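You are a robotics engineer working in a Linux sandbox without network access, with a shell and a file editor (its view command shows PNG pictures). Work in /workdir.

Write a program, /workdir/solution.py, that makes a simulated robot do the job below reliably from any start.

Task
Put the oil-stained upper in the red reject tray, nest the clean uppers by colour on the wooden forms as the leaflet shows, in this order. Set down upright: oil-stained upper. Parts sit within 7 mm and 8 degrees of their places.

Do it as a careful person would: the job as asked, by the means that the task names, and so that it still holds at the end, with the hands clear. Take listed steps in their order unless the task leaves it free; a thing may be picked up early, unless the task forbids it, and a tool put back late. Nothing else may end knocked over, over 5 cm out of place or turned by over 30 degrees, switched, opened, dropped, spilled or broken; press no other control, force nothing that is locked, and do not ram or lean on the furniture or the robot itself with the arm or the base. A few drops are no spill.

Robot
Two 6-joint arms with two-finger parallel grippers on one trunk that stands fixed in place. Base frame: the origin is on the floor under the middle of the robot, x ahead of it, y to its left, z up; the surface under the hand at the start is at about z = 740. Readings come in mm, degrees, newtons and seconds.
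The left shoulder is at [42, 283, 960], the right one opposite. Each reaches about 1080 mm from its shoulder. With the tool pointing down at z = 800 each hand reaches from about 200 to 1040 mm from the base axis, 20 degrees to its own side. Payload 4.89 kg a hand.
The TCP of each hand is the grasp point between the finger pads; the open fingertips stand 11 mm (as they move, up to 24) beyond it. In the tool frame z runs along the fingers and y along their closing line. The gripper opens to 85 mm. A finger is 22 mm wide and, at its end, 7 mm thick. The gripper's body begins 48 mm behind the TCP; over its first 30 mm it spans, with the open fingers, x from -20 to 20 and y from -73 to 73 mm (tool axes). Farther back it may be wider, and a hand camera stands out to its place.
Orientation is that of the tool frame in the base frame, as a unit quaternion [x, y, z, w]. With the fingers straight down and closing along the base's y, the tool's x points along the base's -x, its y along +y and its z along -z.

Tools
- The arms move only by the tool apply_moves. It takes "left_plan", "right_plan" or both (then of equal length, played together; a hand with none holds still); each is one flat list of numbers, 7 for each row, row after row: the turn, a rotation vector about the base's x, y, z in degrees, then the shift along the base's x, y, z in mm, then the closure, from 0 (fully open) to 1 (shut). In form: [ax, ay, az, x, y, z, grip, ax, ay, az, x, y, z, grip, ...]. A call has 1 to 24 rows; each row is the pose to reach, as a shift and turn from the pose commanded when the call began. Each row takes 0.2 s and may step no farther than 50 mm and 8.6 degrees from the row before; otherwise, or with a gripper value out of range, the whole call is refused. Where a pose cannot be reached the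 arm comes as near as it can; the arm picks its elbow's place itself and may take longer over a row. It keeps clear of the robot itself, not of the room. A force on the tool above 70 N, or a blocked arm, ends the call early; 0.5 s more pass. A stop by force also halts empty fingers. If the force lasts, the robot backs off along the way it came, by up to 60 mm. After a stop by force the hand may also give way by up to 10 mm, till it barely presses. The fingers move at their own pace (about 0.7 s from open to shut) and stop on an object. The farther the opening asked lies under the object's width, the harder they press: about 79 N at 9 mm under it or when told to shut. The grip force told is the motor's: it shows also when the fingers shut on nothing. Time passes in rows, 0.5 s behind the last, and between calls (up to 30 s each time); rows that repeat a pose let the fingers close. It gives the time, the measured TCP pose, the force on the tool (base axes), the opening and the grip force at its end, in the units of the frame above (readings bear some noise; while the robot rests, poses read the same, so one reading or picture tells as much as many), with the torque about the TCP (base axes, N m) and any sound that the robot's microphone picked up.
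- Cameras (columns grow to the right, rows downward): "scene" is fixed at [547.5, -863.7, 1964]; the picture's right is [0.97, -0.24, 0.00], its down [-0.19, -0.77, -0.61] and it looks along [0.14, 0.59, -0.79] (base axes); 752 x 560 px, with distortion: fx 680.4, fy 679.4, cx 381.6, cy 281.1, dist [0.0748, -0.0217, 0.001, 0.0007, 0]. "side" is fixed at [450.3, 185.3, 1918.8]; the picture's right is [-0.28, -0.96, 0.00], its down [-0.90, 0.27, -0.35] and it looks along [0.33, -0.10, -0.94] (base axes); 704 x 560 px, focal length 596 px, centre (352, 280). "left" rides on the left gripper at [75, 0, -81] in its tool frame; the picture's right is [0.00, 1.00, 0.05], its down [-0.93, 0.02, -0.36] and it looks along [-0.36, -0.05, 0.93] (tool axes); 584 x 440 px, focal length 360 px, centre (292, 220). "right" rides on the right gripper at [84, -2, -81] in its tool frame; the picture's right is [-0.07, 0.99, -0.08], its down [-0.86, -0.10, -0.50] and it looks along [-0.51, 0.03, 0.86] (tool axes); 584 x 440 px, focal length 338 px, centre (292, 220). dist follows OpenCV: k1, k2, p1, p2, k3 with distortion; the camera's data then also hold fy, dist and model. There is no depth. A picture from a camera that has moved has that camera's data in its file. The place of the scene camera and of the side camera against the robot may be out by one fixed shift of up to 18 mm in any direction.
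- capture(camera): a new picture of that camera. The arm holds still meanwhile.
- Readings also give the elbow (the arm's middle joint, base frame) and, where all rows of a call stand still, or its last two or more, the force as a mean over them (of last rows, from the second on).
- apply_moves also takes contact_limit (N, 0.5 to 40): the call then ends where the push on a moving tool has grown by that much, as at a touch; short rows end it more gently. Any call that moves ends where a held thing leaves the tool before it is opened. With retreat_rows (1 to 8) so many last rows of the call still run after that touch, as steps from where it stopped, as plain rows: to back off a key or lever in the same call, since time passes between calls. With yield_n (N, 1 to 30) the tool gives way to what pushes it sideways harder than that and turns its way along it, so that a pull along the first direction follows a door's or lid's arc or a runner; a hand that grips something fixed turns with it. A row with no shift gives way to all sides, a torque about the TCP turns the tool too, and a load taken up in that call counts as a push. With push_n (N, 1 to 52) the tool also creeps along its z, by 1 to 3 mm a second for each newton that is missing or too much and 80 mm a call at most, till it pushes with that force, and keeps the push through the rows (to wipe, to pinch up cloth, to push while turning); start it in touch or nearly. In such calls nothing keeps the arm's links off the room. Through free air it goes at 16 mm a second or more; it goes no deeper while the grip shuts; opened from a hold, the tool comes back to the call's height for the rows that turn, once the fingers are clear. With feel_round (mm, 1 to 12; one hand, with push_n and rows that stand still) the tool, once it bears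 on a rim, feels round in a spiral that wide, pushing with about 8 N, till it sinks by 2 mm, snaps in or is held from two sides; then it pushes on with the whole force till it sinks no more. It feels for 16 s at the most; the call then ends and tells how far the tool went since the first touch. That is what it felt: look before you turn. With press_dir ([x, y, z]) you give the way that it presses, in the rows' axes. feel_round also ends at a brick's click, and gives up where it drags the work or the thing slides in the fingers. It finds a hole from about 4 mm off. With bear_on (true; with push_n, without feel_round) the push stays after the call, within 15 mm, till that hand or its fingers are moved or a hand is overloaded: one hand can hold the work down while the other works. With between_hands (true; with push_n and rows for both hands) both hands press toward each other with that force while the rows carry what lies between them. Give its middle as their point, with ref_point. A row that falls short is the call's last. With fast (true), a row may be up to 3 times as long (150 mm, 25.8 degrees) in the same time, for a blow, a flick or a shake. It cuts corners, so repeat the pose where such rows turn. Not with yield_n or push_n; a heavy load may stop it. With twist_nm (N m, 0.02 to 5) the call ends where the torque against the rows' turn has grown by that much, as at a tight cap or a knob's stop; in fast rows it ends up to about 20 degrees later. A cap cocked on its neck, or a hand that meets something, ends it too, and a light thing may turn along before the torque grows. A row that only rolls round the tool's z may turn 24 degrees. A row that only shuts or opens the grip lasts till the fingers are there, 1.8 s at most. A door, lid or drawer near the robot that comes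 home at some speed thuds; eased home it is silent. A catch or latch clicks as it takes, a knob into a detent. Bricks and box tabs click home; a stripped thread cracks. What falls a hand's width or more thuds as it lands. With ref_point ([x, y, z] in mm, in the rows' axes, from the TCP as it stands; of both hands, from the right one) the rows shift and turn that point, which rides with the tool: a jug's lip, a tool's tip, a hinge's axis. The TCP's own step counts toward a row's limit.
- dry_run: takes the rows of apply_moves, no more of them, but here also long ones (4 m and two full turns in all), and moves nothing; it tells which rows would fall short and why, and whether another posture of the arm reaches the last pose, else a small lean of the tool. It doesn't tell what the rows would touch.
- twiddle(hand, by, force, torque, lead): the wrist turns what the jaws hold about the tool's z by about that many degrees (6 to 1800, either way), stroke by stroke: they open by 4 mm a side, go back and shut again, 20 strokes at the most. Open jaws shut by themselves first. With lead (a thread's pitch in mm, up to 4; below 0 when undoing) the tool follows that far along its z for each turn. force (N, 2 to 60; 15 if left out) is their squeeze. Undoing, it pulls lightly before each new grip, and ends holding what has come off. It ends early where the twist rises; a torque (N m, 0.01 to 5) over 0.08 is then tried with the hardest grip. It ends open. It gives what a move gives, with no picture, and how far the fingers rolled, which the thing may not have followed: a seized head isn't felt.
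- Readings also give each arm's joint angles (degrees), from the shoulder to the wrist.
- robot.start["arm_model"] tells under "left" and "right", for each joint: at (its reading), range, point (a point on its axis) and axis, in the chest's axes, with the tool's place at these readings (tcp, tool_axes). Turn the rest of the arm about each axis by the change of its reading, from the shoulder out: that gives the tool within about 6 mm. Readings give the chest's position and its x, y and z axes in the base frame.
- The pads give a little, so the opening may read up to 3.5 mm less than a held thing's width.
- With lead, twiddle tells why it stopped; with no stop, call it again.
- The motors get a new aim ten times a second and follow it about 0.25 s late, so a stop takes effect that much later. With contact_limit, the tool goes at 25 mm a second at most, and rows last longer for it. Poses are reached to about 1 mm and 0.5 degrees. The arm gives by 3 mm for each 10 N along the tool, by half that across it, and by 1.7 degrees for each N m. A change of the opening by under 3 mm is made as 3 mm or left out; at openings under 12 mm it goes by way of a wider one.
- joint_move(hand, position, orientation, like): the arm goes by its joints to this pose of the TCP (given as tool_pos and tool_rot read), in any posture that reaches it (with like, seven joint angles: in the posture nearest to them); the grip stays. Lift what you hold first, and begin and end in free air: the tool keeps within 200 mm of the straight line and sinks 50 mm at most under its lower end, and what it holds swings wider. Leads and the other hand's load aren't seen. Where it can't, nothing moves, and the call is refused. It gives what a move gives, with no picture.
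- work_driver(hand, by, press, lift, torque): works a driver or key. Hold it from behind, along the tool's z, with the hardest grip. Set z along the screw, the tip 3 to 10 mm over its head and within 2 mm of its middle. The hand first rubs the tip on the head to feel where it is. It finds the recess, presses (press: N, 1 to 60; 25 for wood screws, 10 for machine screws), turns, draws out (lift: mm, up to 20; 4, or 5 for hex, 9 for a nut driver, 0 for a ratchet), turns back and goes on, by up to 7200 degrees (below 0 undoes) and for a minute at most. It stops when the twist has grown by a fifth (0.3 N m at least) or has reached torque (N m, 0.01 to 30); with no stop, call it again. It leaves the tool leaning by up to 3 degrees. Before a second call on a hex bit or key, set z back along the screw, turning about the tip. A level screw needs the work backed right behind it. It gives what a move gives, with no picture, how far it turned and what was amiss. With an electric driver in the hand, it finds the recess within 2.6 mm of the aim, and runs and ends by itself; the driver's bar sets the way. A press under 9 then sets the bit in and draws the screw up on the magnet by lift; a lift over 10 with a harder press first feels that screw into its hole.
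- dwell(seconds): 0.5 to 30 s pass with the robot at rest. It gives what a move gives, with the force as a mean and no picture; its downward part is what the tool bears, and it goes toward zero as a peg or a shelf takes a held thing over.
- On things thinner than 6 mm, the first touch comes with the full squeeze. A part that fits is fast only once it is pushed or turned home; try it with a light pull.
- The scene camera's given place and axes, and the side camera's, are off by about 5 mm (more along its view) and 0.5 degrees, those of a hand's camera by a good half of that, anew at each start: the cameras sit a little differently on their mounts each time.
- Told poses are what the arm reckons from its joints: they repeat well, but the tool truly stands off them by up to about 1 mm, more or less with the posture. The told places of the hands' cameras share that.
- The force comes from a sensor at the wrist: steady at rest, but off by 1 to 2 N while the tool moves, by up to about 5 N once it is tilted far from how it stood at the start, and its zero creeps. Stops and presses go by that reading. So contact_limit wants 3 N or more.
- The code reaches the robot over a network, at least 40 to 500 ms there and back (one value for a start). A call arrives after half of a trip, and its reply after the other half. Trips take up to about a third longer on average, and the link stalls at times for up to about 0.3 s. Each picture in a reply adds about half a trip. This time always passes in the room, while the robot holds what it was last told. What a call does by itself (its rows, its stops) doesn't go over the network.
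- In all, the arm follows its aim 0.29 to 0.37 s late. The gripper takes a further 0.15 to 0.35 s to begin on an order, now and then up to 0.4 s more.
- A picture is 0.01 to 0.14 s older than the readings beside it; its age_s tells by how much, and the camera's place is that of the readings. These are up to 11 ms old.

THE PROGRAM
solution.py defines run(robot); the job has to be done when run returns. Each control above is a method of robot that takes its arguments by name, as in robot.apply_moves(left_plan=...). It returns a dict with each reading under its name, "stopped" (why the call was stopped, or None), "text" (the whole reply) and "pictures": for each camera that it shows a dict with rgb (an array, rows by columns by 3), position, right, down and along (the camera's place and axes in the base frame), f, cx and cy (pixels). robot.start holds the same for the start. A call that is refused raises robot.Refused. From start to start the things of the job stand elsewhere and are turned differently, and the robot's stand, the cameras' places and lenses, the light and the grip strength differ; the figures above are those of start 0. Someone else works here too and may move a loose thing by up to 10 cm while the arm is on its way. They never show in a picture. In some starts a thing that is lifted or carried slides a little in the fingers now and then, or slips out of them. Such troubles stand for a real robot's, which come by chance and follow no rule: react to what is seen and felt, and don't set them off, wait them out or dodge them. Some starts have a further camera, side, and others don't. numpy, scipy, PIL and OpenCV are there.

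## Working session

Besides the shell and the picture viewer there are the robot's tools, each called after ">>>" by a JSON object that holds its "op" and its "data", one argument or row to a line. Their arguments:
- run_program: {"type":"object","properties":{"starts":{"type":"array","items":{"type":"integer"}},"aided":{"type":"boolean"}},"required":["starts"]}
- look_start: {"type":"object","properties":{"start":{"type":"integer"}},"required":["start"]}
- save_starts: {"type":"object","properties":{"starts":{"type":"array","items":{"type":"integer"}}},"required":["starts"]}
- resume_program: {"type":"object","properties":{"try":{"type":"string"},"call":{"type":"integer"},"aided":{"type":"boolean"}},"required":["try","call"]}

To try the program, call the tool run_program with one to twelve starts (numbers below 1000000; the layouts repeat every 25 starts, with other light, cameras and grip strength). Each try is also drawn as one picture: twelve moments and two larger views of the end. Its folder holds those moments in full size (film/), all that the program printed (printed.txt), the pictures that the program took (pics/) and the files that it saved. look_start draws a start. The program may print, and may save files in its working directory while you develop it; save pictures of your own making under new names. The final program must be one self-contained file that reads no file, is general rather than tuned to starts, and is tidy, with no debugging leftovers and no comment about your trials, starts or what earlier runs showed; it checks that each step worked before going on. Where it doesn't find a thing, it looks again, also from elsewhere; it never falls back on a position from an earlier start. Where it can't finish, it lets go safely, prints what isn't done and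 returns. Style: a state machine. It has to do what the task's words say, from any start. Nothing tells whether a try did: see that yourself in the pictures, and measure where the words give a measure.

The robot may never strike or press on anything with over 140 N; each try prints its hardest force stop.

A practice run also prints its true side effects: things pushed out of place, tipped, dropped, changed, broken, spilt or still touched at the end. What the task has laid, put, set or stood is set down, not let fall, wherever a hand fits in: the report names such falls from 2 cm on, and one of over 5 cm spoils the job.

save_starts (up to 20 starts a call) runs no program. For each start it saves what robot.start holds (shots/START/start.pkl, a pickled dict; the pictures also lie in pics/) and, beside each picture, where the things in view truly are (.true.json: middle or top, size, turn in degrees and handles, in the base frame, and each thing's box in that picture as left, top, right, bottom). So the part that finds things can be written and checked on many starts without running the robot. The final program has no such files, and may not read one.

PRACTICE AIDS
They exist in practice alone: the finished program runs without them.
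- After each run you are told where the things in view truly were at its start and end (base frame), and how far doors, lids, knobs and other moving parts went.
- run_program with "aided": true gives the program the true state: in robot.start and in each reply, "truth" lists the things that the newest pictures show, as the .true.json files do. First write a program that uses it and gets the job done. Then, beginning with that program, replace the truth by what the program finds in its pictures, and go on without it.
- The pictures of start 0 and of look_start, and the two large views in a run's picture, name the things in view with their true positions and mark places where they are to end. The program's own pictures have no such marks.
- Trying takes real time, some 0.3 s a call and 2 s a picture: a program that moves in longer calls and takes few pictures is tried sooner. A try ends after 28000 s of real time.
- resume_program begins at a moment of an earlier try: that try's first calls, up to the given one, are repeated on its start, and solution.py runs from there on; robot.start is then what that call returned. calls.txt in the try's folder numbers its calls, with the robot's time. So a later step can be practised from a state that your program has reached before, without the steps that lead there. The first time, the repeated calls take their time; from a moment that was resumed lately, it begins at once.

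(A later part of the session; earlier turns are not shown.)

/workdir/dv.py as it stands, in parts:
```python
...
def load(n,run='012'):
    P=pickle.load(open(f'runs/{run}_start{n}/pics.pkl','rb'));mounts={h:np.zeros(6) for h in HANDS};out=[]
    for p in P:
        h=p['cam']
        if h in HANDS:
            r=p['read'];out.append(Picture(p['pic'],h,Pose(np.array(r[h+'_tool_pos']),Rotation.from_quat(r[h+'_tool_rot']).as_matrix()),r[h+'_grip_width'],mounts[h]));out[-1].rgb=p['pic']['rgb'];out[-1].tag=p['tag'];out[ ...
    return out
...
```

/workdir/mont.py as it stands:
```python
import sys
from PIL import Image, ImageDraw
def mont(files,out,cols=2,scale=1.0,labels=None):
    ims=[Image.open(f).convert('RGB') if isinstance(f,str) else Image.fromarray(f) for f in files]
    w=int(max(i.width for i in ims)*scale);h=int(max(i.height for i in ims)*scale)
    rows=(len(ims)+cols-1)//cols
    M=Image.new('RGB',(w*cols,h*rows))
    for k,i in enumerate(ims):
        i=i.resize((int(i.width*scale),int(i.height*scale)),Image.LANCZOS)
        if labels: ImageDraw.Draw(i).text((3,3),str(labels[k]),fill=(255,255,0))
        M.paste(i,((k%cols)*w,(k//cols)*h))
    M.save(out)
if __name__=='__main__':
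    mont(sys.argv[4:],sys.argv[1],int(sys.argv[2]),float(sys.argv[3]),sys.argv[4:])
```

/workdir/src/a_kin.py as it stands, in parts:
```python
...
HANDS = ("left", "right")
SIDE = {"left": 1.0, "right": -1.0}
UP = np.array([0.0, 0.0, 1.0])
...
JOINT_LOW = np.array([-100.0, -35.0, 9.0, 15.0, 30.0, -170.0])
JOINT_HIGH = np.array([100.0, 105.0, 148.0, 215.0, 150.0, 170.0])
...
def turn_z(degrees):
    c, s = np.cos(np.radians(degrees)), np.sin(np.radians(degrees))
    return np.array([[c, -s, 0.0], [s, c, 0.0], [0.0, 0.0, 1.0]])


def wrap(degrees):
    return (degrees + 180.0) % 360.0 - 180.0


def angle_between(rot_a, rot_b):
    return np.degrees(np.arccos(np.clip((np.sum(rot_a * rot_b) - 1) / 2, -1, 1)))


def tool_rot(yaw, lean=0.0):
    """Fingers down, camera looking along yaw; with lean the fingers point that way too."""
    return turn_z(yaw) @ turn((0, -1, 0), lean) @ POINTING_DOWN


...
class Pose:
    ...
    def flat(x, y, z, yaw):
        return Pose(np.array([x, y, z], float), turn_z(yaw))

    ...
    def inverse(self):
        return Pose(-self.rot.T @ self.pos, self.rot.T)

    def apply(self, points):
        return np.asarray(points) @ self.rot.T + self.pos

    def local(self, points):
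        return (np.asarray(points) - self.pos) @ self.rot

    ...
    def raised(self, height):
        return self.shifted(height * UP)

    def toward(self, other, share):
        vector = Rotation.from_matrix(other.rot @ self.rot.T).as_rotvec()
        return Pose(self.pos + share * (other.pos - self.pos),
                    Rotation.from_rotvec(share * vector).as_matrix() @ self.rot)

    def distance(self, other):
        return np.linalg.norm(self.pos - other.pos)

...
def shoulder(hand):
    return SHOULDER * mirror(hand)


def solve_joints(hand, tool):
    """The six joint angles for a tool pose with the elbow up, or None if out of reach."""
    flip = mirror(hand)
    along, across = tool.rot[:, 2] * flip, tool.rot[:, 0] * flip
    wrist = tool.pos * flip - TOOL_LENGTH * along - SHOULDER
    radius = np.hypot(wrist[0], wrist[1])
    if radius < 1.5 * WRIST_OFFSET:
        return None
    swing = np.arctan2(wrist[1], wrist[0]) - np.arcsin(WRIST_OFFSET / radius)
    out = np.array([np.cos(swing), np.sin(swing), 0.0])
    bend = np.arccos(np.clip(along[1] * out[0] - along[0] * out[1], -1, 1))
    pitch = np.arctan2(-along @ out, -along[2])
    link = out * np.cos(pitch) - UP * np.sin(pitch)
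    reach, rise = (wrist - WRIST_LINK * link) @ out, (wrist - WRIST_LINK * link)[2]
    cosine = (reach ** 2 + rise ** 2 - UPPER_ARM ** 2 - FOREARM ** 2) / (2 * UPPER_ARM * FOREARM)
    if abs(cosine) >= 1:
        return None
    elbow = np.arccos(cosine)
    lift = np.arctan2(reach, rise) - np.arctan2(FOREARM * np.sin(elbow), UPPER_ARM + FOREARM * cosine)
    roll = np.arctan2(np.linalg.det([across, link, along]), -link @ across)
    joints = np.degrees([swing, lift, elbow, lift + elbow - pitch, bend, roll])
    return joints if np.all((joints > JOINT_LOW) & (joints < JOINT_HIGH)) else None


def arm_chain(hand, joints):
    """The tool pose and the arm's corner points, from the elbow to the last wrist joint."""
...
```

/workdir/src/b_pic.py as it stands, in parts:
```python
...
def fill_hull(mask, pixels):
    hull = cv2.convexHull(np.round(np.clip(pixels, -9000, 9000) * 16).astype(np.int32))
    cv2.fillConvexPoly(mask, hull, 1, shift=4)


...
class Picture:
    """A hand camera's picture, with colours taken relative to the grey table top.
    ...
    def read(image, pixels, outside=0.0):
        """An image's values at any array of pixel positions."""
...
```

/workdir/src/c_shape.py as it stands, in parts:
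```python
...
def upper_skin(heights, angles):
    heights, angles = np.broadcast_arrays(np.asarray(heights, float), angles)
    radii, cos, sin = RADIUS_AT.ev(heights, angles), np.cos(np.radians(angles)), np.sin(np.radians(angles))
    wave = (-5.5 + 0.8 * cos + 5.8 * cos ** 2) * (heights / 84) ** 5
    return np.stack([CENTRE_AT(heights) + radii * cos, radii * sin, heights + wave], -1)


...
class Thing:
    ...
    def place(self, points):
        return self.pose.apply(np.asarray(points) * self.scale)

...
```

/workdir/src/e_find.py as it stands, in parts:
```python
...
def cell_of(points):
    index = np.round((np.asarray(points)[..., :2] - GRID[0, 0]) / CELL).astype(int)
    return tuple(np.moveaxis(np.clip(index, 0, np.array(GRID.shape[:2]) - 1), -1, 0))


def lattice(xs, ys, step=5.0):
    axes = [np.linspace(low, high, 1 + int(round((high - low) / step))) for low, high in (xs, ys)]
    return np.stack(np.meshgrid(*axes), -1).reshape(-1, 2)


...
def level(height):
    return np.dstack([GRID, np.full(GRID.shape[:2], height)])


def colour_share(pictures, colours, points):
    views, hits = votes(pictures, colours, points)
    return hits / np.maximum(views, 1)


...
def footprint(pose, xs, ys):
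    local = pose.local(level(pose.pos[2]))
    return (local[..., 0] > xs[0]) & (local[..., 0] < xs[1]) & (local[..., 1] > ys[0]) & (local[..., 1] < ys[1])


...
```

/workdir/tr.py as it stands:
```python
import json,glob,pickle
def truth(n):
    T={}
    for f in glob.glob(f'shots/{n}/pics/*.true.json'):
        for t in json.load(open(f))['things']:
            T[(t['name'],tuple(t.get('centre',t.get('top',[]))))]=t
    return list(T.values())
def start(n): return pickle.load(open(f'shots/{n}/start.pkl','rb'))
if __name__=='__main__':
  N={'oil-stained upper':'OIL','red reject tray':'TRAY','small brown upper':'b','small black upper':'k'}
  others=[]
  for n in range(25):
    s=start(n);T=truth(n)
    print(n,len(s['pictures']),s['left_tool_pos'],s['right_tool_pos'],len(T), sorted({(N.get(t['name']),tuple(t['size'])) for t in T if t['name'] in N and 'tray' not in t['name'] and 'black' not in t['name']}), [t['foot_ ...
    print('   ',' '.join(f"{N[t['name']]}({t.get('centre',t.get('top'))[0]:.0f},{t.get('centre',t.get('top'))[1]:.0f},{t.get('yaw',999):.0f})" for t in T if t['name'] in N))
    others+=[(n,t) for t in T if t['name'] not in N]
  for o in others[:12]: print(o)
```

View /tmp/a.png

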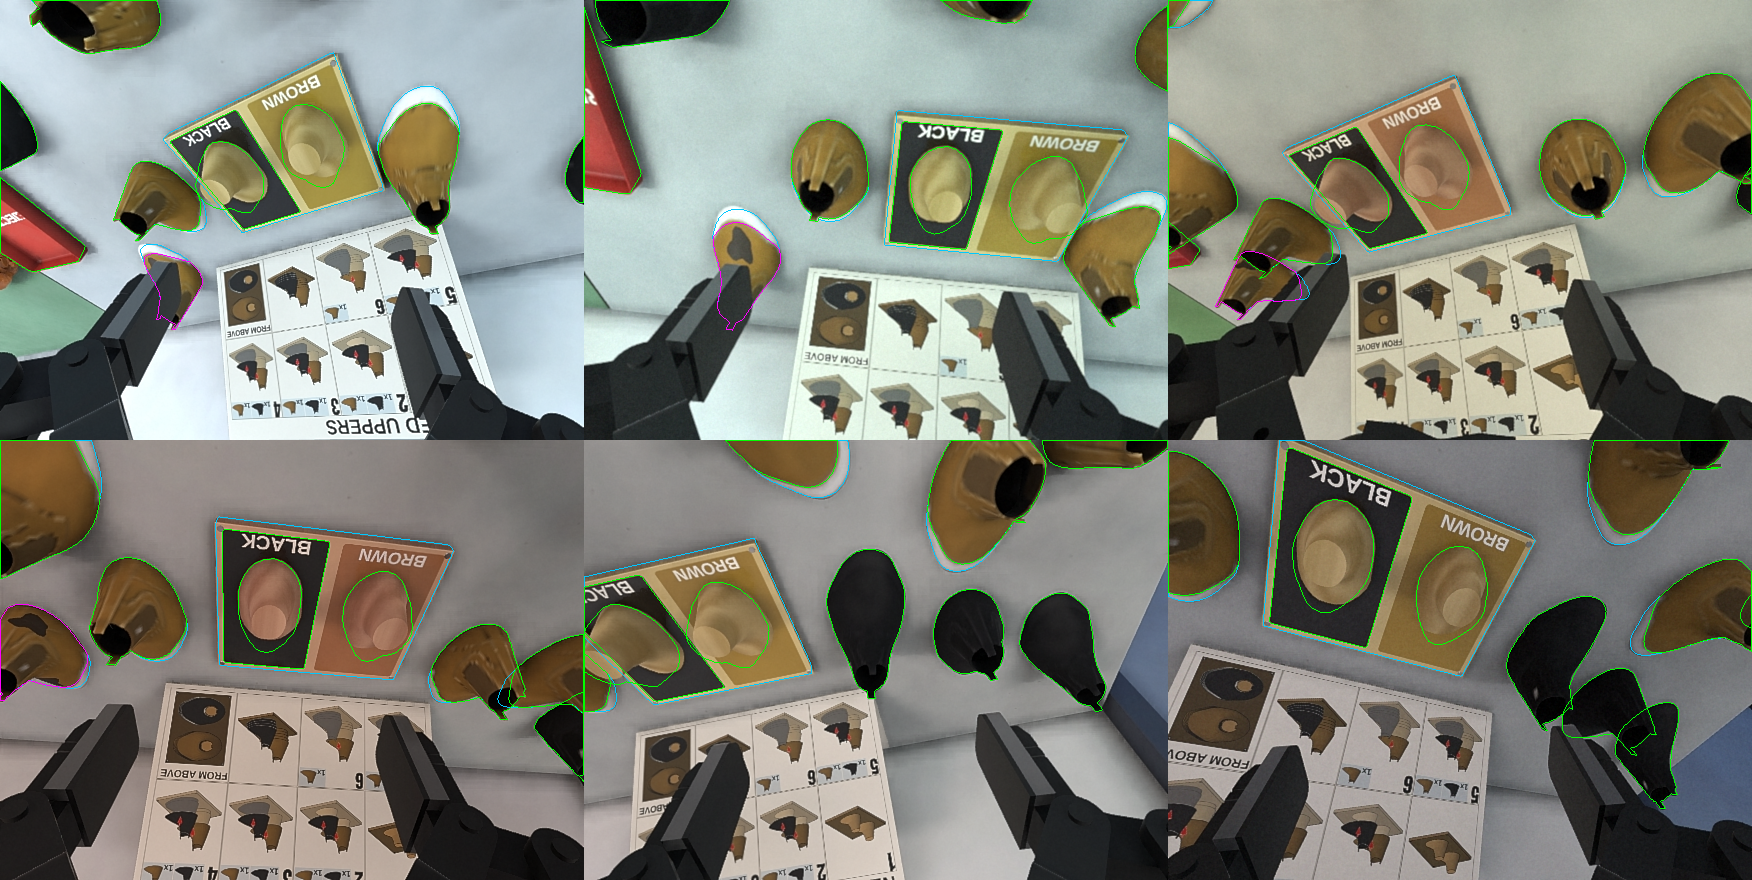

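```bash
cd /workdir && python3 -c "
import tr
s=tr.start(0)
for h in ('left','right'):
    m=s['arm_model'][h]
    print(h,m if not isinstance(m,dict) else {k:(v if k!='joints' else [(j['at'],j['range']) for j in v]) for k,v in m.items()})
print(s.keys())
"; tail -40 runs/011_start25/log.txt | cut -c1-220; cat runs/011_start25/calls.txt | head -20
```

```text
left {'at': [7.52, -1.69, 0.0, 100.25, 98.56, 90.01, 7.56], 'range': [[-170.0, 170.0], [-95.0, 112.0], [0.0, 0.0], [2.0, 164.0], [-66.0, 273.0], [-170.0, 170.0], [-175.0, 175.0]], 'point': [[60.0, 420.0, 0.0], [41.9, 283.2, 0.0], [41.9, 283.2, 0.0], [46.6, 414.7, 424.8], [430.9, 364.0, 366.5], [414.3, 238.1, 366.5], [513.5, 225.0, 266.5]], 'axis': [[0.0, 0.0, -1.0], [0.1308, 0.9914, 0.0], [0.0, 0.0, 0.0], [0.1308, 0.9914, 0.0], [-0.1308, -0.9914, 0.0], [0.9914, -0.1308, -0.0001], [0.0001, -0.0002, 1.0]], 'slides': [False, False, False, False, False, False, False], 'tcp': [513.4, 225.0, 124.4], 'tool_axes': [[-1.0, -0.0007, 0.0001], [-0.0007, 1.0, 0.0002], [-0.0001, 0.0002, -1.0]]}
right {'at': [-0.66, 2.02, 0.0, 99.07, 101.03, 89.96, -0.7], 'range': [[-170.0, 170.0], [-95.0, 112.0], [0.0, 0.0], [2.0, 164.0], [-66.0, 273.0], [-170.0, 170.0], [-175.0, 175.0]], 'point': [[60.0, -420.0, 0.0], [61.6, -282.0, 0.0], [61.6, -282.0, 0.0], [75.1, -413.2, 424.7], [459.7, -417.6, 349.3], [461.2, -290.6, 349.3], [561.1, -291.7, 249.2]], 'axis': [[0.0, 0.0, 1.0], [0.0115, 0.9999, 0.0], [0.0, 0.0, 0.0], [0.0115, 0.9999, 0.0], [-0.0115, -0.9999, 0.0], [-0.9999, 0.0115, 0.001], [-0.001, 0.0007, -1.0]], 'slides': [False, False, False, False, False, False, False], 'tcp': [560.9, -291.6, 107.2], 'tool_axes': [[-1.0, -0.0006, 0.001], [-0.0006, 1.0, 0.0007], [-0.001, 0.0007, -1.0]]}
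dict_keys(['stopped', 'text', 'time_s', 'left_tool_pos', 'left_tool_rot', 'left_contact_force', 'left_torque', 'left_grip_width', 'left_finger_force', 'left_joint angles', 'left_elbow', 'right_tool_pos', 'right_tool_rot', 'right_contact_force', 'right_torque', 'right_grip_width', 'right_finger_force', 'right_joint angles', 'right_elbow', 'chest position', 'chest axes', 'pictures', 'arm_model'])
  k 2 contact z -8.1 [0.8, 0.4, 1.0]
left go [794.4  90.7 845.9] err [ 1.2 -0.5 -0.4] 0.68 None F [-0.2, 0.9, 28.1] [0.24, 0.83, 0.0] w 47.6 77.2 t 81.2
  push -8.5 [-0.2, 0.9, 28.1]
left go [795.6  90.2 845.5] err [ 0.7 -0.4 -0.2] 0.26 None F [-0.1, 0.3, -0.2] [-0.05, -0.03, 0.01] w 85.3 0.1 t 83.8
left go [785.6  90.2 925.5] err [ -1.6   0.8 -15.8] 0.9 None F [0.2, 0.0, 0.0] [0.04, 0.01, -0.01] w 85.3 0.2 t 85.0
left go [650.   90.2 990. ] err [-0.4 -0.4  0.2] 0.4 None F [0.2, 0.1, -0.1] [0.0, 0.01, -0.01] w 85.3 0.1 t 87.0
    after   [ 7 60  0] y16 t-0.1 | [ 6 59 12] y16 t1.0
left go [627.  272.2 990. ] err [0.2 0.5 0.2] 0.46 None F [-0.3, 0.3, 0.0] [-0.04, -0.08, 0.0] w 85.3 0.1 t 89.5
left go [604.1 454.4 880. ] err [ 0.1 -0.4  0.7] 0.49 None F [0.2, -0.1, 0.5] [0.02, 0.03, 0.0] w 85.3 0.1 t 91.3
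left go [604.1 454.4 818. ] err [ 0.5 -0.1  0.2] 0.35 None F [0.4, 0.4, 0.9] [-0.04, 0.03, 0.02] w 85.3 0.0 t 92.9
left go [604.1 454.4 818. ] err [ 0.5 -0.  -0.1] 0.33 None F [0.2, 0.3, 0.4] [-0.02, 0.02, 0.01] w 46.8 77.5 t 94.7
left go [604.1 454.4 960. ] err [-0.1 -0.3 -0.3] 0.35 None F [0.0, 0.0, -0.6] [0.01, -0.03, -0.01] w 46.8 77.6 t 96.4
left go [680.  272.4 990. ] err [-0.5  0.7 -0.1] 0.62 stopped in row 5 (left hand): the held thing left the tool; the commanded pose is now the measured one F [0.1, 0.4, 0.1] [-0.07, 0.0, 0.01] w 33.3 0.2 t 98.1
left go [794.4  90.4 966. ] err [-0.4 -0.5 -0.1] 0.19 None F [-0.5, 0.2, -0.1] [-0.03, -0.07, 0.0] w 33.3 0.1 t 100.3
left go [794.4  90.4 886. ] err [ 0.9 -0.4  0.1] 0.1 None F [-0.3, 0.1, 0.6] [-0.03, -0.08, -0.02] w 33.3 0.0 t 101.5
left go [794.4  90.4 841. ] err [ 0.1 -0.5 26.1] 0.22 stopped in row 2 (left hand): the force on the tool changed by as much as was asked; the commanded pose now lies on the row's line, as far along as the tool got F [-0
  k 3 contact z 1.1 [-0.2, 0.1, 0.7]
left go [794.5  89.9 867.1] err [ 0.1 -0.1 -0.6] 0.58 None F [-5.0, 1.9, 29.7] [0.22, 0.39, 0.04] w 32.8 13.3 t 106.8
  push 0.5 [-5.0, 1.9, 29.7]
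left go [794.6  89.8 866.5] err [0.9 0.  1.3] 0.16 None F [0.5, 0.1, 0.1] [-0.02, 0.05, 0.0] w 85.3 0.0 t 109.6
left go [784.6  89.8 946.5] err [ -0.1   0.9 -17.2] 0.41 None F [-0.3, -0.2, -0.4] [0.05, -0.07, 0.0] w 85.3 0.0 t 110.9
left go [650.   89.8 990. ] err [-0.2 -0.6 -0.1] 0.34 None F [-0.3, -0.1, 0.3] [0.03, -0.07, 0.0] w 85.3 0.0 t 112.7
    after   [ 8 59  0] y17 t-0.1 | [ 7 58 12] y16 t1.0
left go [755.3 263.6 990. ] err [0.  0.3 0.1] 0.24 None F [-0.3, -0.1, 0.2] [0.01, -0.07, 0.02] w 85.3 0.0 t 115.2
left go [860.7 437.7 880. ] err [-0.4  0.2 -0.3] 0.19 None F [0.1, 0.4, 0.4] [-0.06, -0.01, -0.01] w 85.3 0.1 t 117.2
left go [860.7 437.7 818. ] err [-0.1 -0.3  0.9] 0.24 None F [0.6, 0.4, 1.0] [-0.06, 0.1, 0.0] w 85.3 0.1 t 118.8
left go [860.7 437.7 818. ] err [ 0.2  0.1 -0.6] 0.19 None F [0.6, 0.8, 1.1] [-0.11, 0.06, -0.03] w 47.6 77.5 t 120.9
left go [860.7 437.7 960. ] err [0.  0.1 0. ] 0.19 None F [0.6, 0.1, -0.2] [-0.02, 0.05, -0.01] w 47.6 78.1 t 122.6
left go [680. 264. 990.] err [-0.5 -0.6 -0.4] 0.31 None F [0.3, 0.4, -0.1] [-0.07, 0.05, 0.0] w 47.6 77.7 t 124.6
left go [794.4  90.4 978. ] err [ 0.1 -0.1 -0.6] 0.12 None F [0.6, 0.8, -0.1] [-0.1, 0.09, -0.02] w 47.6 77.8 t 126.6
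left go [794.4  90.4 898. ] err [ 0.5 -0.2  0.4] 0.12 None F [0.7, 0.7, -0.2] [-0.1, 0.07, -0.02] w 47.6 77.3 t 127.8
left go [794.4  90.4 853. ] err [-0.2 -0.1  1.7] 0.5 stopped in row 2 (left hand): the force on the tool changed by as much as was asked; the commanded pose now lies on the row's line, as far along as the tool got F [0.8
  k 4 contact z -23.3 [0.8, 0.9, 0.6]
left go [794.2  90.3 854.7] err [ 0.7 -0.4 -0.5] 1.06 None F [-2.1, 0.4, 29.2] [-0.24, 0.08, -0.3] w 47.6 77.8 t 134.2
  push -23.8 [-2.1, 0.4, 29.2]
left go [794.9  89.9 854.2] err [ 0.7 -0.5 -0.2] 0.11 None F [0.4, 0.1, 0.1] [-0.03, 0.03, 0.01] w 85.3 0.0 t 136.6
left go [784.9  89.9 934.2] err [ -1.2   1.1 -17.4] 0.78 None F [0.5, 0.9, -0.1] [-0.1, 0.05, -0.05] w 85.3 0.1 t 137.9
left go [650.   89.9 990. ] err [ 0.8 -0.1  0.2] 0.6 None F [0.0, 0.1, -0.6] [0.01, -0.04, 0.0] w 85.3 0.1 t 139.5
    after   [ 8 58  0] y17 t-0.1 | [ 7 57 12] y16 t1.0 | [ 7 57 25] y15 t2.2
    later   [ 8 58  0] y17 t-0.1 | [ 7 57 12] y16 t1.0 | [ 7 57 25] y15 t2.2
1 2.4 s apply_moves
2 4.7 s apply_moves
3 6.9 s apply_moves
4 7.1 s capture
5 8.5 s apply_moves
6 10.3 s apply_moves
7 11.8 s apply_moves
8 13.9 s apply_moves
9 15.9 s apply_moves
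10 17.2 s apply_moves
11 19.1 s apply_moves
12 22.6 s apply_moves
13 24.8 s apply_moves
14 26.0 s apply_moves
15 28.0 s apply_moves
16 28.2 s capture
17 28.5 s capture
18 31.1 s apply_moves
19 33.5 s apply_moves
20 33.7 s capture
```

```bash
cd /workdir && ls runs/011_start25/film | head -20; python3 -c "
from PIL import Image
import pickle
P=pickle.load(open('runs/004_start0/pics.pkl','rb'))
a=Image.fromarray(P[5]['pic']['rgb']);b=Image.open('start0/pics/000_side.png')
from mont import mont
import numpy as np
mont([P[5]['pic']['rgb'],P[7]['pic']['rgb']],'/tmp/a.png',2,1.3)
"
```

```text
00_0s.png
01_14s.png
02_25s.png
03_37s.png
04_51s.png
05_63s.png
06_81s.png
07_93s.png
08_103s.png
09_117s.png
10_134s.png
11_172s.png
```

View /tmp/a.png

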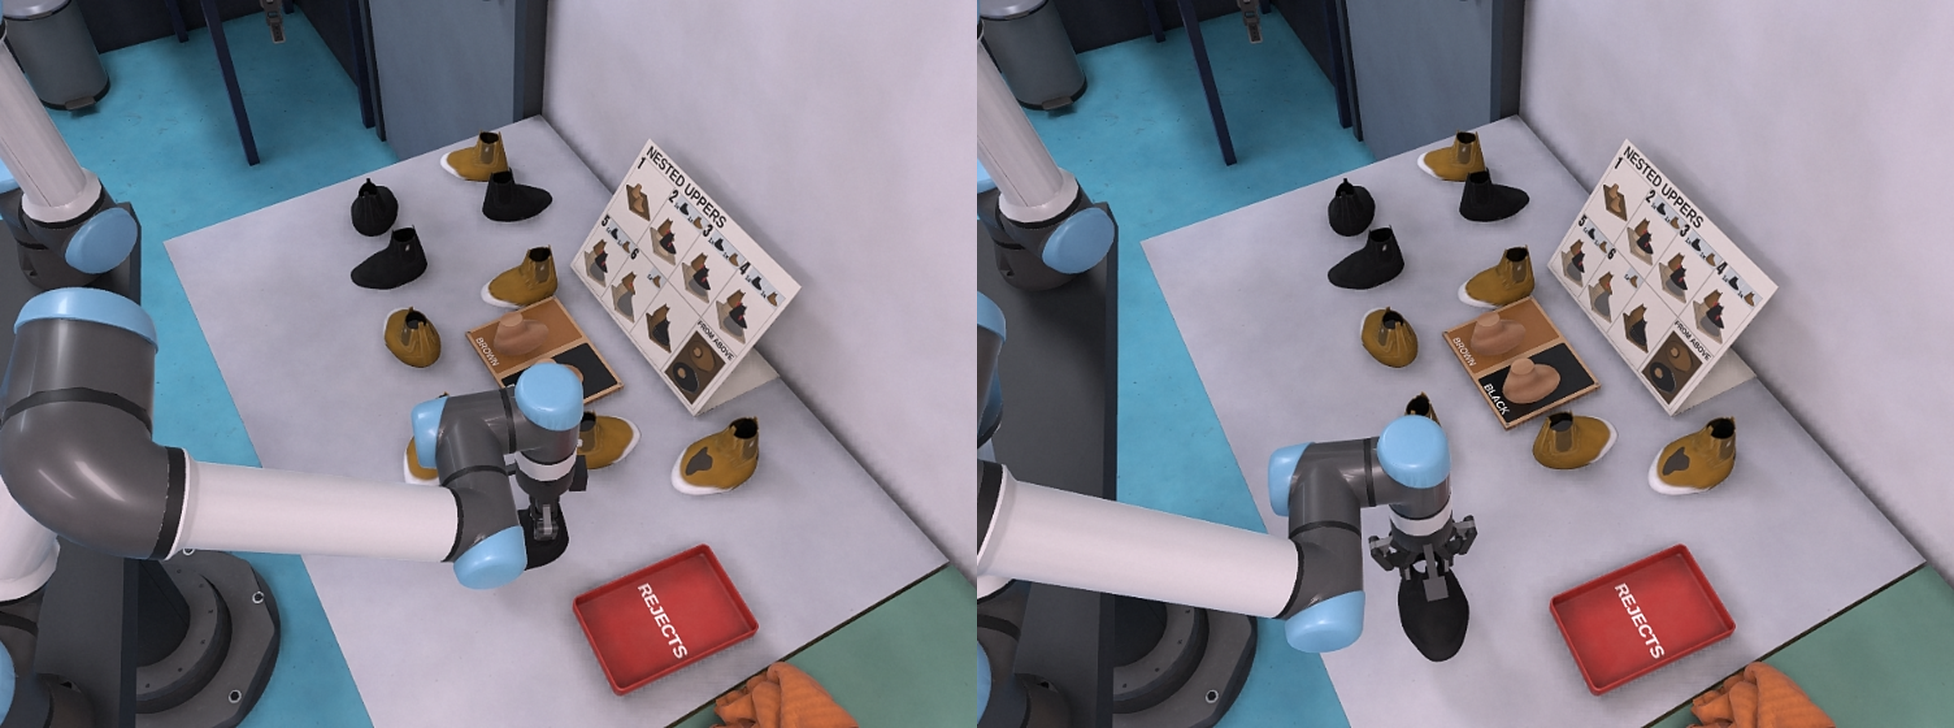

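```bash
cd /workdir && cat > src/f_scene.py <<'EOF'
# ------------------------------------------------------------------------------------------------
# What is known of the work place
# ------------------------------------------------------------------------------------------------

SURFACES = {kind: np.vstack(parts)[::3] for kind, parts in BODIES.items()}
SURFACES["board"] = np.insert(lattice(*zip(-BOARD_HALF, BOARD_HALF), 10.0), 2, BOARD_TOP, axis=1)


class Scene:
    def __init__(self, table):
        self.table = table
        self.board = self.tray = self.leaflet = None
        self.forms = {}
        self.loose = []                                     # uppers that are not in their places yet
        self.placed = {"tray": [], "black": [], "brown": []}
        self.edge_distance = np.zeros(GRID.shape[:2])       # how far each cell is inside the table's edge
        self.clutter = np.zeros((0, 3))

    def uppers(self):
        return self.loose + [upper for pile in self.placed.values() for upper in pile]

    def things(self, without=()):
        everything = self.uppers() + list(self.forms.values()) + [self.board, self.tray]
        return [thing for thing in everything if thing is not None and thing not in without]

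    def goal(self, place):
        """The poses in which the next upper may end in the tray or on a form."""
        if place == "tray":
            return [self.tray.pose @ Pose.flat(0, 0, TRAY_FLOOR, yaw) for yaw in (0, 180)]
        form = self.forms[place]
        return [form.pose.raised(form.scale * NEST_PITCH * len(self.placed[place]))]

    def covered(self, margin, without=()):
        """The cells within a margin of any known thing."""
        free = np.ones(GRID.shape[:2], bool)
        for thing in self.things(without):
            fill = np.zeros(GRID.shape[:2], np.uint8)
            fill_hull(fill, ((thing.place(SURFACES[thing.kind])[:, :2] - GRID[0, 0]) / CELL)[:, ::-1])
            free &= fill == 0
        return CELL * ndimage.distance_transform_edt(free) <= margin

    def map_table(self, pictures):
        """Finds the table's edges, and any heap of other things beside it."""
        in_front = footprint(self.leaflet, (-2000, LEAFLET_LENGTH * LEAFLET_SLOPE[0]), (-2000, 2000))
        grey = (colour_share(pictures, ["table"], level(self.table)) > 0.3) & in_front
        labels = ndimage.label(ndimage.binary_opening(grey | self.covered(0), iterations=3))[0]
        top = np.zeros(GRID.shape[:2], np.uint8)
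        fill_hull(top, np.argwhere(labels == labels[cell_of(self.board.pose.pos)])[:, ::-1])
        self.edge_distance = CELL * ndimage.distance_transform_edt(np.pad(top, 1))[1:-1, 1:-1]
        heap = (colour_share(pictures, ["warm"], level(self.table + 30)) > 0.6) & (top == 0) & in_front
        depth = CELL * ndimage.distance_transform_edt(ndimage.binary_opening(heap, iterations=4))
        self.clutter = np.column_stack([GRID[depth > 0], self.table + np.minimum(30 + 1.5 * depth[depth > 0], 150)])


class Obstacles:
    """The table, the wall behind the leaflet and the things, less those that are being handled."""

    def __init__(self, scene, without=()):
        self.table, self.leaflet = scene.table, scene.leaflet
        sheet = lattice((0, LEAFLET_LENGTH), (-LEAFLET_HALF_WIDTH, LEAFLET_HALF_WIDTH), 10.0)
        sheet = sheet[:, :1] * LEAFLET_SLOPE + sheet[:, 1:] * (0, 1, 0)
        sides = [sheet[np.abs(sheet[:, 1]) == LEAFLET_HALF_WIDTH] * (1, 1, share) for share in (0.2, 0.4, 0.6, 0.8)]
        points = [thing.place(SURFACES[thing.kind]) for thing in scene.things(without)]
        self.tree = cKDTree(np.vstack(points + [scene.clutter, self.leaflet.apply(np.vstack([sheet] + sides))]))

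    def gap(self, centres, radii):
        """The least room around a set of balls, up to 30 mm."""
        wall = LEAFLET_LENGTH * LEAFLET_SLOPE[0] - 15 - self.leaflet.local(centres)[:, 0]
        things = self.tree.query(centres, distance_upper_bound=np.max(radii) + 30)[0]
        return min(30.0, (np.min([wall, things, centres[:, 2] - self.table], axis=0) - radii).min())


EOF
cat > src/g_plan.py <<'EOF'
# ------------------------------------------------------------------------------------------------
# Choosing grasps and ways
# ------------------------------------------------------------------------------------------------

# The open hand with its camera as balls in the tool frame: x, y, z and radius.
HAND_BALLS = np.array([(0, side * y, z, radius) for side in (-1, 1) for y, z, radius in (
    (45, 4, 12), (49, -16, 14), (55, -38, 20), (51, -62, 23))] + [
    (0, 0, -72, 30), (0, 0, -105, 45), (0, 0, -150, 42), (0, 0, -195, 45), (82, 0, -88, 31), (55, 0, -120, 22)], float)
ARM_RADII = np.array([55, 48, 48, 48, 62, 62, 62], float)
LOAD_POINTS = upper_skin(np.array([0, 30, 60, 84])[:, None], np.arange(-180, 180, 20)).reshape(-1, 3)
GRASP_HEIGHT = 72.0
APPROACH = 55.0         # how far above its grasp the open hand takes its last look
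HOVER = 18.0            # room under a held upper before it is lowered
ROW_SHIFT, ROW_TURN = 42.0, 7.5
COMFORT_RADIUS = 600.0


@dataclass(frozen=True, eq=False)
class Grasp:
    """A hold on the neck from outside, with the tool's pose in the frame of an upper of nominal size."""
    tool: Pose
    cost: float

    def on(self, pose, scale):
        return pose @ Pose(self.tool.pos * scale, self.tool.rot)


def neck_grasps():
    grasps = []
    for facing in (0, 180):
        for skew in (0, -15, 15, -30, 30):
            for lean, short in [(lean, 0) for lean in (-55, -45, -30, -15, 0, 15, 30, 45, 55)] + [
                    (lean, short) for lean in (-60, -50, 50, 60) for short in (8, 15)]:
                rot = tool_rot(facing + skew, lean)
                cost = (lean / 30) ** 2 + (skew / 22) ** 2 + short / 2 + 0.7 * (facing == 0) + max(lean, 0) / 40
                grasps.append(Grasp(Pose(NECK + GRASP_HEIGHT * UP - short * rot[:, 2], rot), cost))
    return sorted(grasps, key=lambda grasp: grasp.cost)


GRASPS = neck_grasps()


def arm_gap(hand, tool, obstacles):
    """The joints for a tool pose and the room around arm and hand there; None if out of reach."""
    joints = solve_joints(hand, tool)
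    if joints is None:
        return None, 0.0
    elbow, *wrist = arm_chain(hand, joints)[1]
    centres = [tool.apply(HAND_BALLS[:, :3]), np.linspace(elbow, wrist[0], 5), wrist[1:]]
    return joints, obstacles.gap(np.vstack(centres), np.append(HAND_BALLS[:, 3], ARM_RADII))


def stance_cost(hand, tool, rise, obstacles):
    """How awkward it is to work at a tool pose and rise from it; infinite if it cannot be done."""
    joints, gap = arm_gap(hand, tool, obstacles)
    above = None if joints is None or gap < 4 else solve_joints(hand, tool.raised(rise))
    if above is None:
        return np.inf
    slack = np.minimum(np.minimum(joints, above) - JOINT_LOW, JOINT_HIGH - np.maximum(joints, above))
    return ((30 - gap) / 13) ** 2 + (np.maximum(0, 1 - slack / (10, 10, 22, 15, 15, 10)) ** 2).sum() * 4


def heading(tool):
    return np.degrees(np.arctan2(-tool.rot[0, 1], tool.rot[1, 1]))


def blend(start, end, swing, share):
    """A pose on the way from start to end, while the tool swings by that angle about the vertical."""
    pose = start.toward(Pose(end.pos, turn_z(-swing) @ end.rot), share)
    return Pose(pose.pos, turn_z(share * swing) @ pose.rot)


def rows_between(start, end, swing=0.0):
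    twist = np.hypot(swing, angle_between(start.rot, turn_z(-swing) @ end.rot))
    count = int(np.ceil(max(start.distance(end) / ROW_SHIFT, twist / ROW_TURN, 1)))
    return [blend(start, end, swing, (i + 1) / count) for i in range(count)]


def candidate_ways(hand, start, end, height):
    """Ways that rise to a height and cross there, directly or by a stop at a comfortable reach."""
    over_start, over_end = (pose.raised(max(height - pose.pos[2], 0)) for pose in (start, end))
    rise = rows_between(start, over_start) if height > start.pos[2] + 1 else []
    sink = rows_between(over_end, end) if height > end.pos[2] + 1 else []
    shortest = wrap(heading(end) - heading(start))
    outward = ((start.pos + end.pos) / 2 - shoulder(hand)) * (1, 1, 0)
    stop = shoulder(hand) * (1, 1, 0) + outward * COMFORT_RADIUS / np.linalg.norm(outward) + height * UP
    for swing in (shortest, shortest - 360 * np.sign(shortest)):
        yield rise + rows_between(over_start, over_end, swing) + sink
        before, after = Pose(stop, start.rot), Pose(stop, end.rot)
        between = Pose(stop, blend(start, end, swing, 0.5).rot)
        yield rise + rows_between(over_start, between, swing / 2) + rows_between(between, over_end, swing / 2) + sink
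        yield rise + rows_between(over_start, before) + rows_between(before, after, swing) + rows_between(
            after, over_end) + sink


def way_is_free(hand, start, rows, obstacles, load):
    """Whether the arm can follow the rows; only what rises or sinks at the ends may pass close to things."""
    joints = [solve_joints(hand, pose) for pose in rows]
    if any(angles is None for angles in joints):
        return False
    first = solve_joints(hand, start, slack=6.0)
    if np.abs(np.diff(joints if first is None else [first] + joints, axis=0)).max(initial=0) > 45:
        return False
    for before, pose in zip([start] + rows, rows):
        if np.hypot(*(pose.pos - before.pos)[:2]) < 1 and angle_between(before.rot, pose.rot) < 1:
            continue
        for tool in (before.toward(pose, 0.5), pose):
            near_end = min(tool.distance(start), tool.distance(rows[-1])) < 30
            if obstacles and arm_gap(hand, tool, obstacles)[1] < (3 if near_end else 14):
                return False
            if load and obstacles.gap((tool @ load.pose).apply(LOAD_POINTS * load.scale), 0.0) < 14:
                return False
    return True


def find_way(hand, start, end, obstacles, load=None):
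    """Rows from start to end that keep the arm and a load, posed in the tool frame, off the obstacles."""
    lowest = max(start.pos[2], end.pos[2])
    for height in lowest + np.array([0, 30, 60, 90, 130, 180]):
        ways = sorted(candidate_ways(hand, start, end, height), key=len)
        for rows in ways:
            if way_is_free(hand, start, rows, obstacles, load):
                return rows
    return None


@dataclass
class Transfer:
    """One upper taken with one hand and set down at a pose: in a place, or on the table if that is None."""
    upper: Thing
    hand: str
    grasp: Grasp
    target: Pose
    place: str = None


def entry_depth(place, scale):
    """How far an upper has to be lowered from clear above into a place."""
    return {None: 0.0, "tray": TRAY_HEIGHT}.get(place, (UPPER_HEIGHT - NEST_PITCH) * scale) + HOVER


class Planner:
    """Finds the easiest way to bring one of some uppers to a place, by a stop on the table if need be."""

    def __init__(self, scene, uppers, place):
        self.scene, self.uppers, self.place = scene, uppers, place
        self.obstacles = {upper: Obstacles(scene, [upper]) for upper in uppers}
        self.scale = uppers[0].scale
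        self.picks = {upper: self.stances(upper.pose, 130.0, self.obstacles[upper]) for upper in uppers}

    def stances(self, pose, rise, obstacles, choices=None):
        choices = choices or [(hand, grasp) for hand in HANDS for grasp in GRASPS]
        costs = {(hand, grasp): stance_cost(hand, grasp.on(pose, self.scale), rise, obstacles)
                 for hand, grasp in choices}
        return {choice: cost + choice[1].cost / 2 for choice, cost in costs.items() if np.isfinite(cost)}

    def can_carry(self, transfer):
        start, end = (transfer.grasp.on(pose, self.scale) for pose in (transfer.upper.pose, transfer.target))
        load = replace(transfer.upper, pose=start.inverse() @ transfer.upper.pose)
        return find_way(transfer.hand, start.raised(HOVER), end.raised(entry_depth(transfer.place, self.scale)),
                        self.obstacles[transfer.upper], load) is not None

    def deliveries(self, upper):
        """For every goal pose, the hands and grasps that could put an upper there, and their costs."""
        obstacles = Obstacles(self.scene, [upper] + self.scene.placed[self.place])
        rise = entry_depth(self.place, self.scale) + 10
        return [(goal, self.stances(goal, rise, obstacles)) for goal in self.scene.goal(self.place)]

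    def direct(self, deliveries):
        for upper in self.uppers:
            for goal, stances in deliveries[upper]:
                for choice in stances.keys() & self.picks[upper].keys():
                    cost = stances[choice] + self.picks[upper][choice] + upper.pose.distance(goal) / 400
                    yield cost, Transfer(upper, *choice, goal, self.place)

    def free_spots(self, upper):
        free = (self.scene.edge_distance > 105) & ~self.scene.covered(100, [upper])
        free &= footprint(self.scene.leaflet, (-2000, -160), (-2000, 2000))
        return GRID[::8, ::8][free[::8, ::8]]

    def by_the_table(self, upper, deliveries):
        picks, obstacles = self.picks[upper], self.obstacles[upper]
        spots = self.free_spots(upper)
        for goal, stances in deliveries:
            detours = sum(np.linalg.norm(spots - pose.pos[:2], axis=1) for pose in (upper.pose, goal))
            first, second = (spread_choices(costs) for costs in (picks, stances))
            for spot, detour in list(zip(spots[np.argsort(detours)], np.sort(detours)))[:RELAY_SPOTS]:
                for yaw in goal.yaw + np.arange(0, 360, 45):
                    stop = Pose.flat(*spot, self.scene.table, yaw)
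                    onward = second and self.stances(stop, 130.0, obstacles, second)
                    there = onward and first and self.stances(stop, 60.0, obstacles, first)
                    for choice, cost in (there or {}).items():
                        later = min(onward[other] + stances[other] for other in onward)
                        yield RELAY_COST + picks[choice] + cost + later + detour / 400, Transfer(upper, *choice, stop)

    def best(self, options):
        for cost, transfer in sorted(options, key=lambda option: option[0])[:60]:
            if self.can_carry(transfer):
                return cost, transfer
        return np.inf, None

    def plan(self):
        deliveries = {upper: self.deliveries(upper) for upper in self.uppers}
        cost, transfer = self.best(self.direct(deliveries))
        if cost > AWKWARD:
            upper = min(self.uppers, key=lambda upper: min(self.picks[upper].values(), default=np.inf))
            relay_cost, relay = self.best(self.by_the_table(upper, deliveries[upper]))
            if relay_cost < cost:
                cost, transfer = relay_cost, relay
        if DEBUG: self.cost = cost
        return transfer


RELAY_SPOTS, RELAY_COST, AWKWARD = 30, 6.0, 9.0


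def spread_choices(costs, each=4):
    """The cheapest few choices for each hand."""
    ranked = sorted(costs, key=costs.get)
    return [choice for hand in HANDS for choice in [choice for choice in ranked if choice[0] == hand][:each]]


EOF
cat > src/h_arms.py <<'EOF'
# ------------------------------------------------------------------------------------------------
# Moving the arms
# ------------------------------------------------------------------------------------------------

class Arms:
    def __init__(self, robot):
        self.robot, self.reading = robot, robot.start
        self.closure = dict.fromkeys(HANDS, 0.0)
        self.mounts = {hand: np.zeros(6) for hand in HANDS}

    def tool(self, hand):
        return Pose(np.array(self.reading[f"{hand}_tool_pos"], float),
                    Rotation.from_quat(self.reading[f"{hand}_tool_rot"]).as_matrix())

    def opening(self, hand):
        return self.reading[f"{hand}_grip_width"]

    def look(self, hand):
        data = self.robot.capture(camera=hand)["pictures"][hand]
        return Picture(data, hand, self.tool(hand), self.opening(hand), self.mounts[hand])

    def play(self, hand, poses, **guards):
        """Sends one call's rows; tells whether they ran to their end."""
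        base = self.tool(hand)
        rows = [[*Rotation.from_matrix(pose.rot @ base.rot.T).as_rotvec(degrees=True), *(pose.pos - base.pos),
                 self.closure[hand]] for pose in poses]
        self.reading = self.robot.apply_moves(**{f"{hand}_plan": np.ravel(rows).tolist()}, **guards)
        return not self.reading["stopped"]

    def follow(self, hand, poses, **guards):
        """Moves through the poses; tells whether the hand got to the last one."""
        for first in range(0, len(poses), 22):
            chunk = poses[first:first + 22]
            if not self.play(hand, rows_between(self.tool(hand), chunk[0]) + chunk[1:], **guards):
                return False
            tool = self.tool(hand)
            if tool.distance(chunk[-1]) > 5 or angle_between(tool.rot, chunk[-1].rot) > 3:
                return False
        return True

    def go(self, hand, pose, **guards):
        return self.follow(hand, rows_between(self.tool(hand), pose), **guards)

    def grip(self, hand, closure):
        self.closure[hand] = closure
        self.play(hand, [self.tool(hand)] * 3)


EOF
python3 - <<'EOF'
s=open('src/a_kin.py').read()
s=s.replace("def solve_joints(hand, tool):","def solve_joints(hand, tool, slack=0.0):").replace("(joints > JOINT_LOW) & (joints < JOINT_HIGH)","(joints > JOINT_LOW - slack) & (joints < JOINT_HIGH + slack)")
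open('src/a_kin.py','w').write(s)
EOF
cat > rec.py <<'EOF'


# ---- development only: records every call ----
import pickle as _pickle, time as _time, traceback as _tb
DEBUG = False
def log(*a):
    with open('log.txt', 'a') as f: print(*a, file=f)
class _Rec:
    def __init__(s, robot):
        s.r = robot; s.start = robot.start; s.calls = [('start', {}, s._strip(robot.start))]
    @staticmethod
    def _strip(r):
        r = dict(r); r['pictures'] = {k: {a: b for a, b in v.items() if a != 'rgb'} for k, v in r.get('pictures', {}).items()}; return r
    def __getattr__(s, name):
        def call(**kw):
            r = getattr(s.r, name)(**kw); s.calls.append((name, kw, s._strip(r)))
            if r.get('stopped'): log('   #%d stopped:' % (len(s.calls) - 1), r['stopped'][:110])
            return r
        return call
_run = run
def run(robot):
    global REC
    REC = _Rec(robot)
    try: _run(REC)
    except BaseException: log(_tb.format_exc()); raise
    finally: _pickle.dump(REC.calls, open('calls.pkl', 'wb'))
EOF
cat > e6.py <<'EOF'
SURVEY = [(440,560,1160,10,0),(640,600,1150,0,5),(780,480,1150,0,18),(620,220,1150,60,5),(660,420,1130,-75,0),(740,130,1100,-15,15),(460,170,1160,-10,0)]
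def run(robot):
    a=Arms(robot)
    park={h:Pose(np.array([400,640*SIDE[h],1120.]),tool_rot(0)) for h in HANDS}
    for h in HANDS: log(a.go(h,park[h]))
    for h in HANDS:
        for x,y,z,yaw,lean in SURVEY:
            log(a.go(h,Pose(np.array([x,y*SIDE[h],z]),tool_rot(yaw*SIDE[h],lean))));a.look(h)
        log(a.go(h,park[h]))
EOF
cat src/*.py e6.py rec.py > solution.py; python3 -c "import solution"; ls runs/012_start100/pics | head -30; df -h . | tail -1
```

```text
000_left.json
000_left.png
000_right.json
000_right.png
000_scene.json
000_scene.png
000_side.json
000_side.png
005_left.json
005_left.png
007_left.json
007_left.png
010_left.json
010_left.png
013_left.json
013_left.png
015_left.json
015_left.png
019_right.json
019_right.png
021_right.json
021_right.png
024_right.json
024_right.png
027_right.json
027_right.png
029_right.json
029_right.png
032_scene.json
032_scene.png
/dev/vda        252G  2.1G   80G   3% /
```

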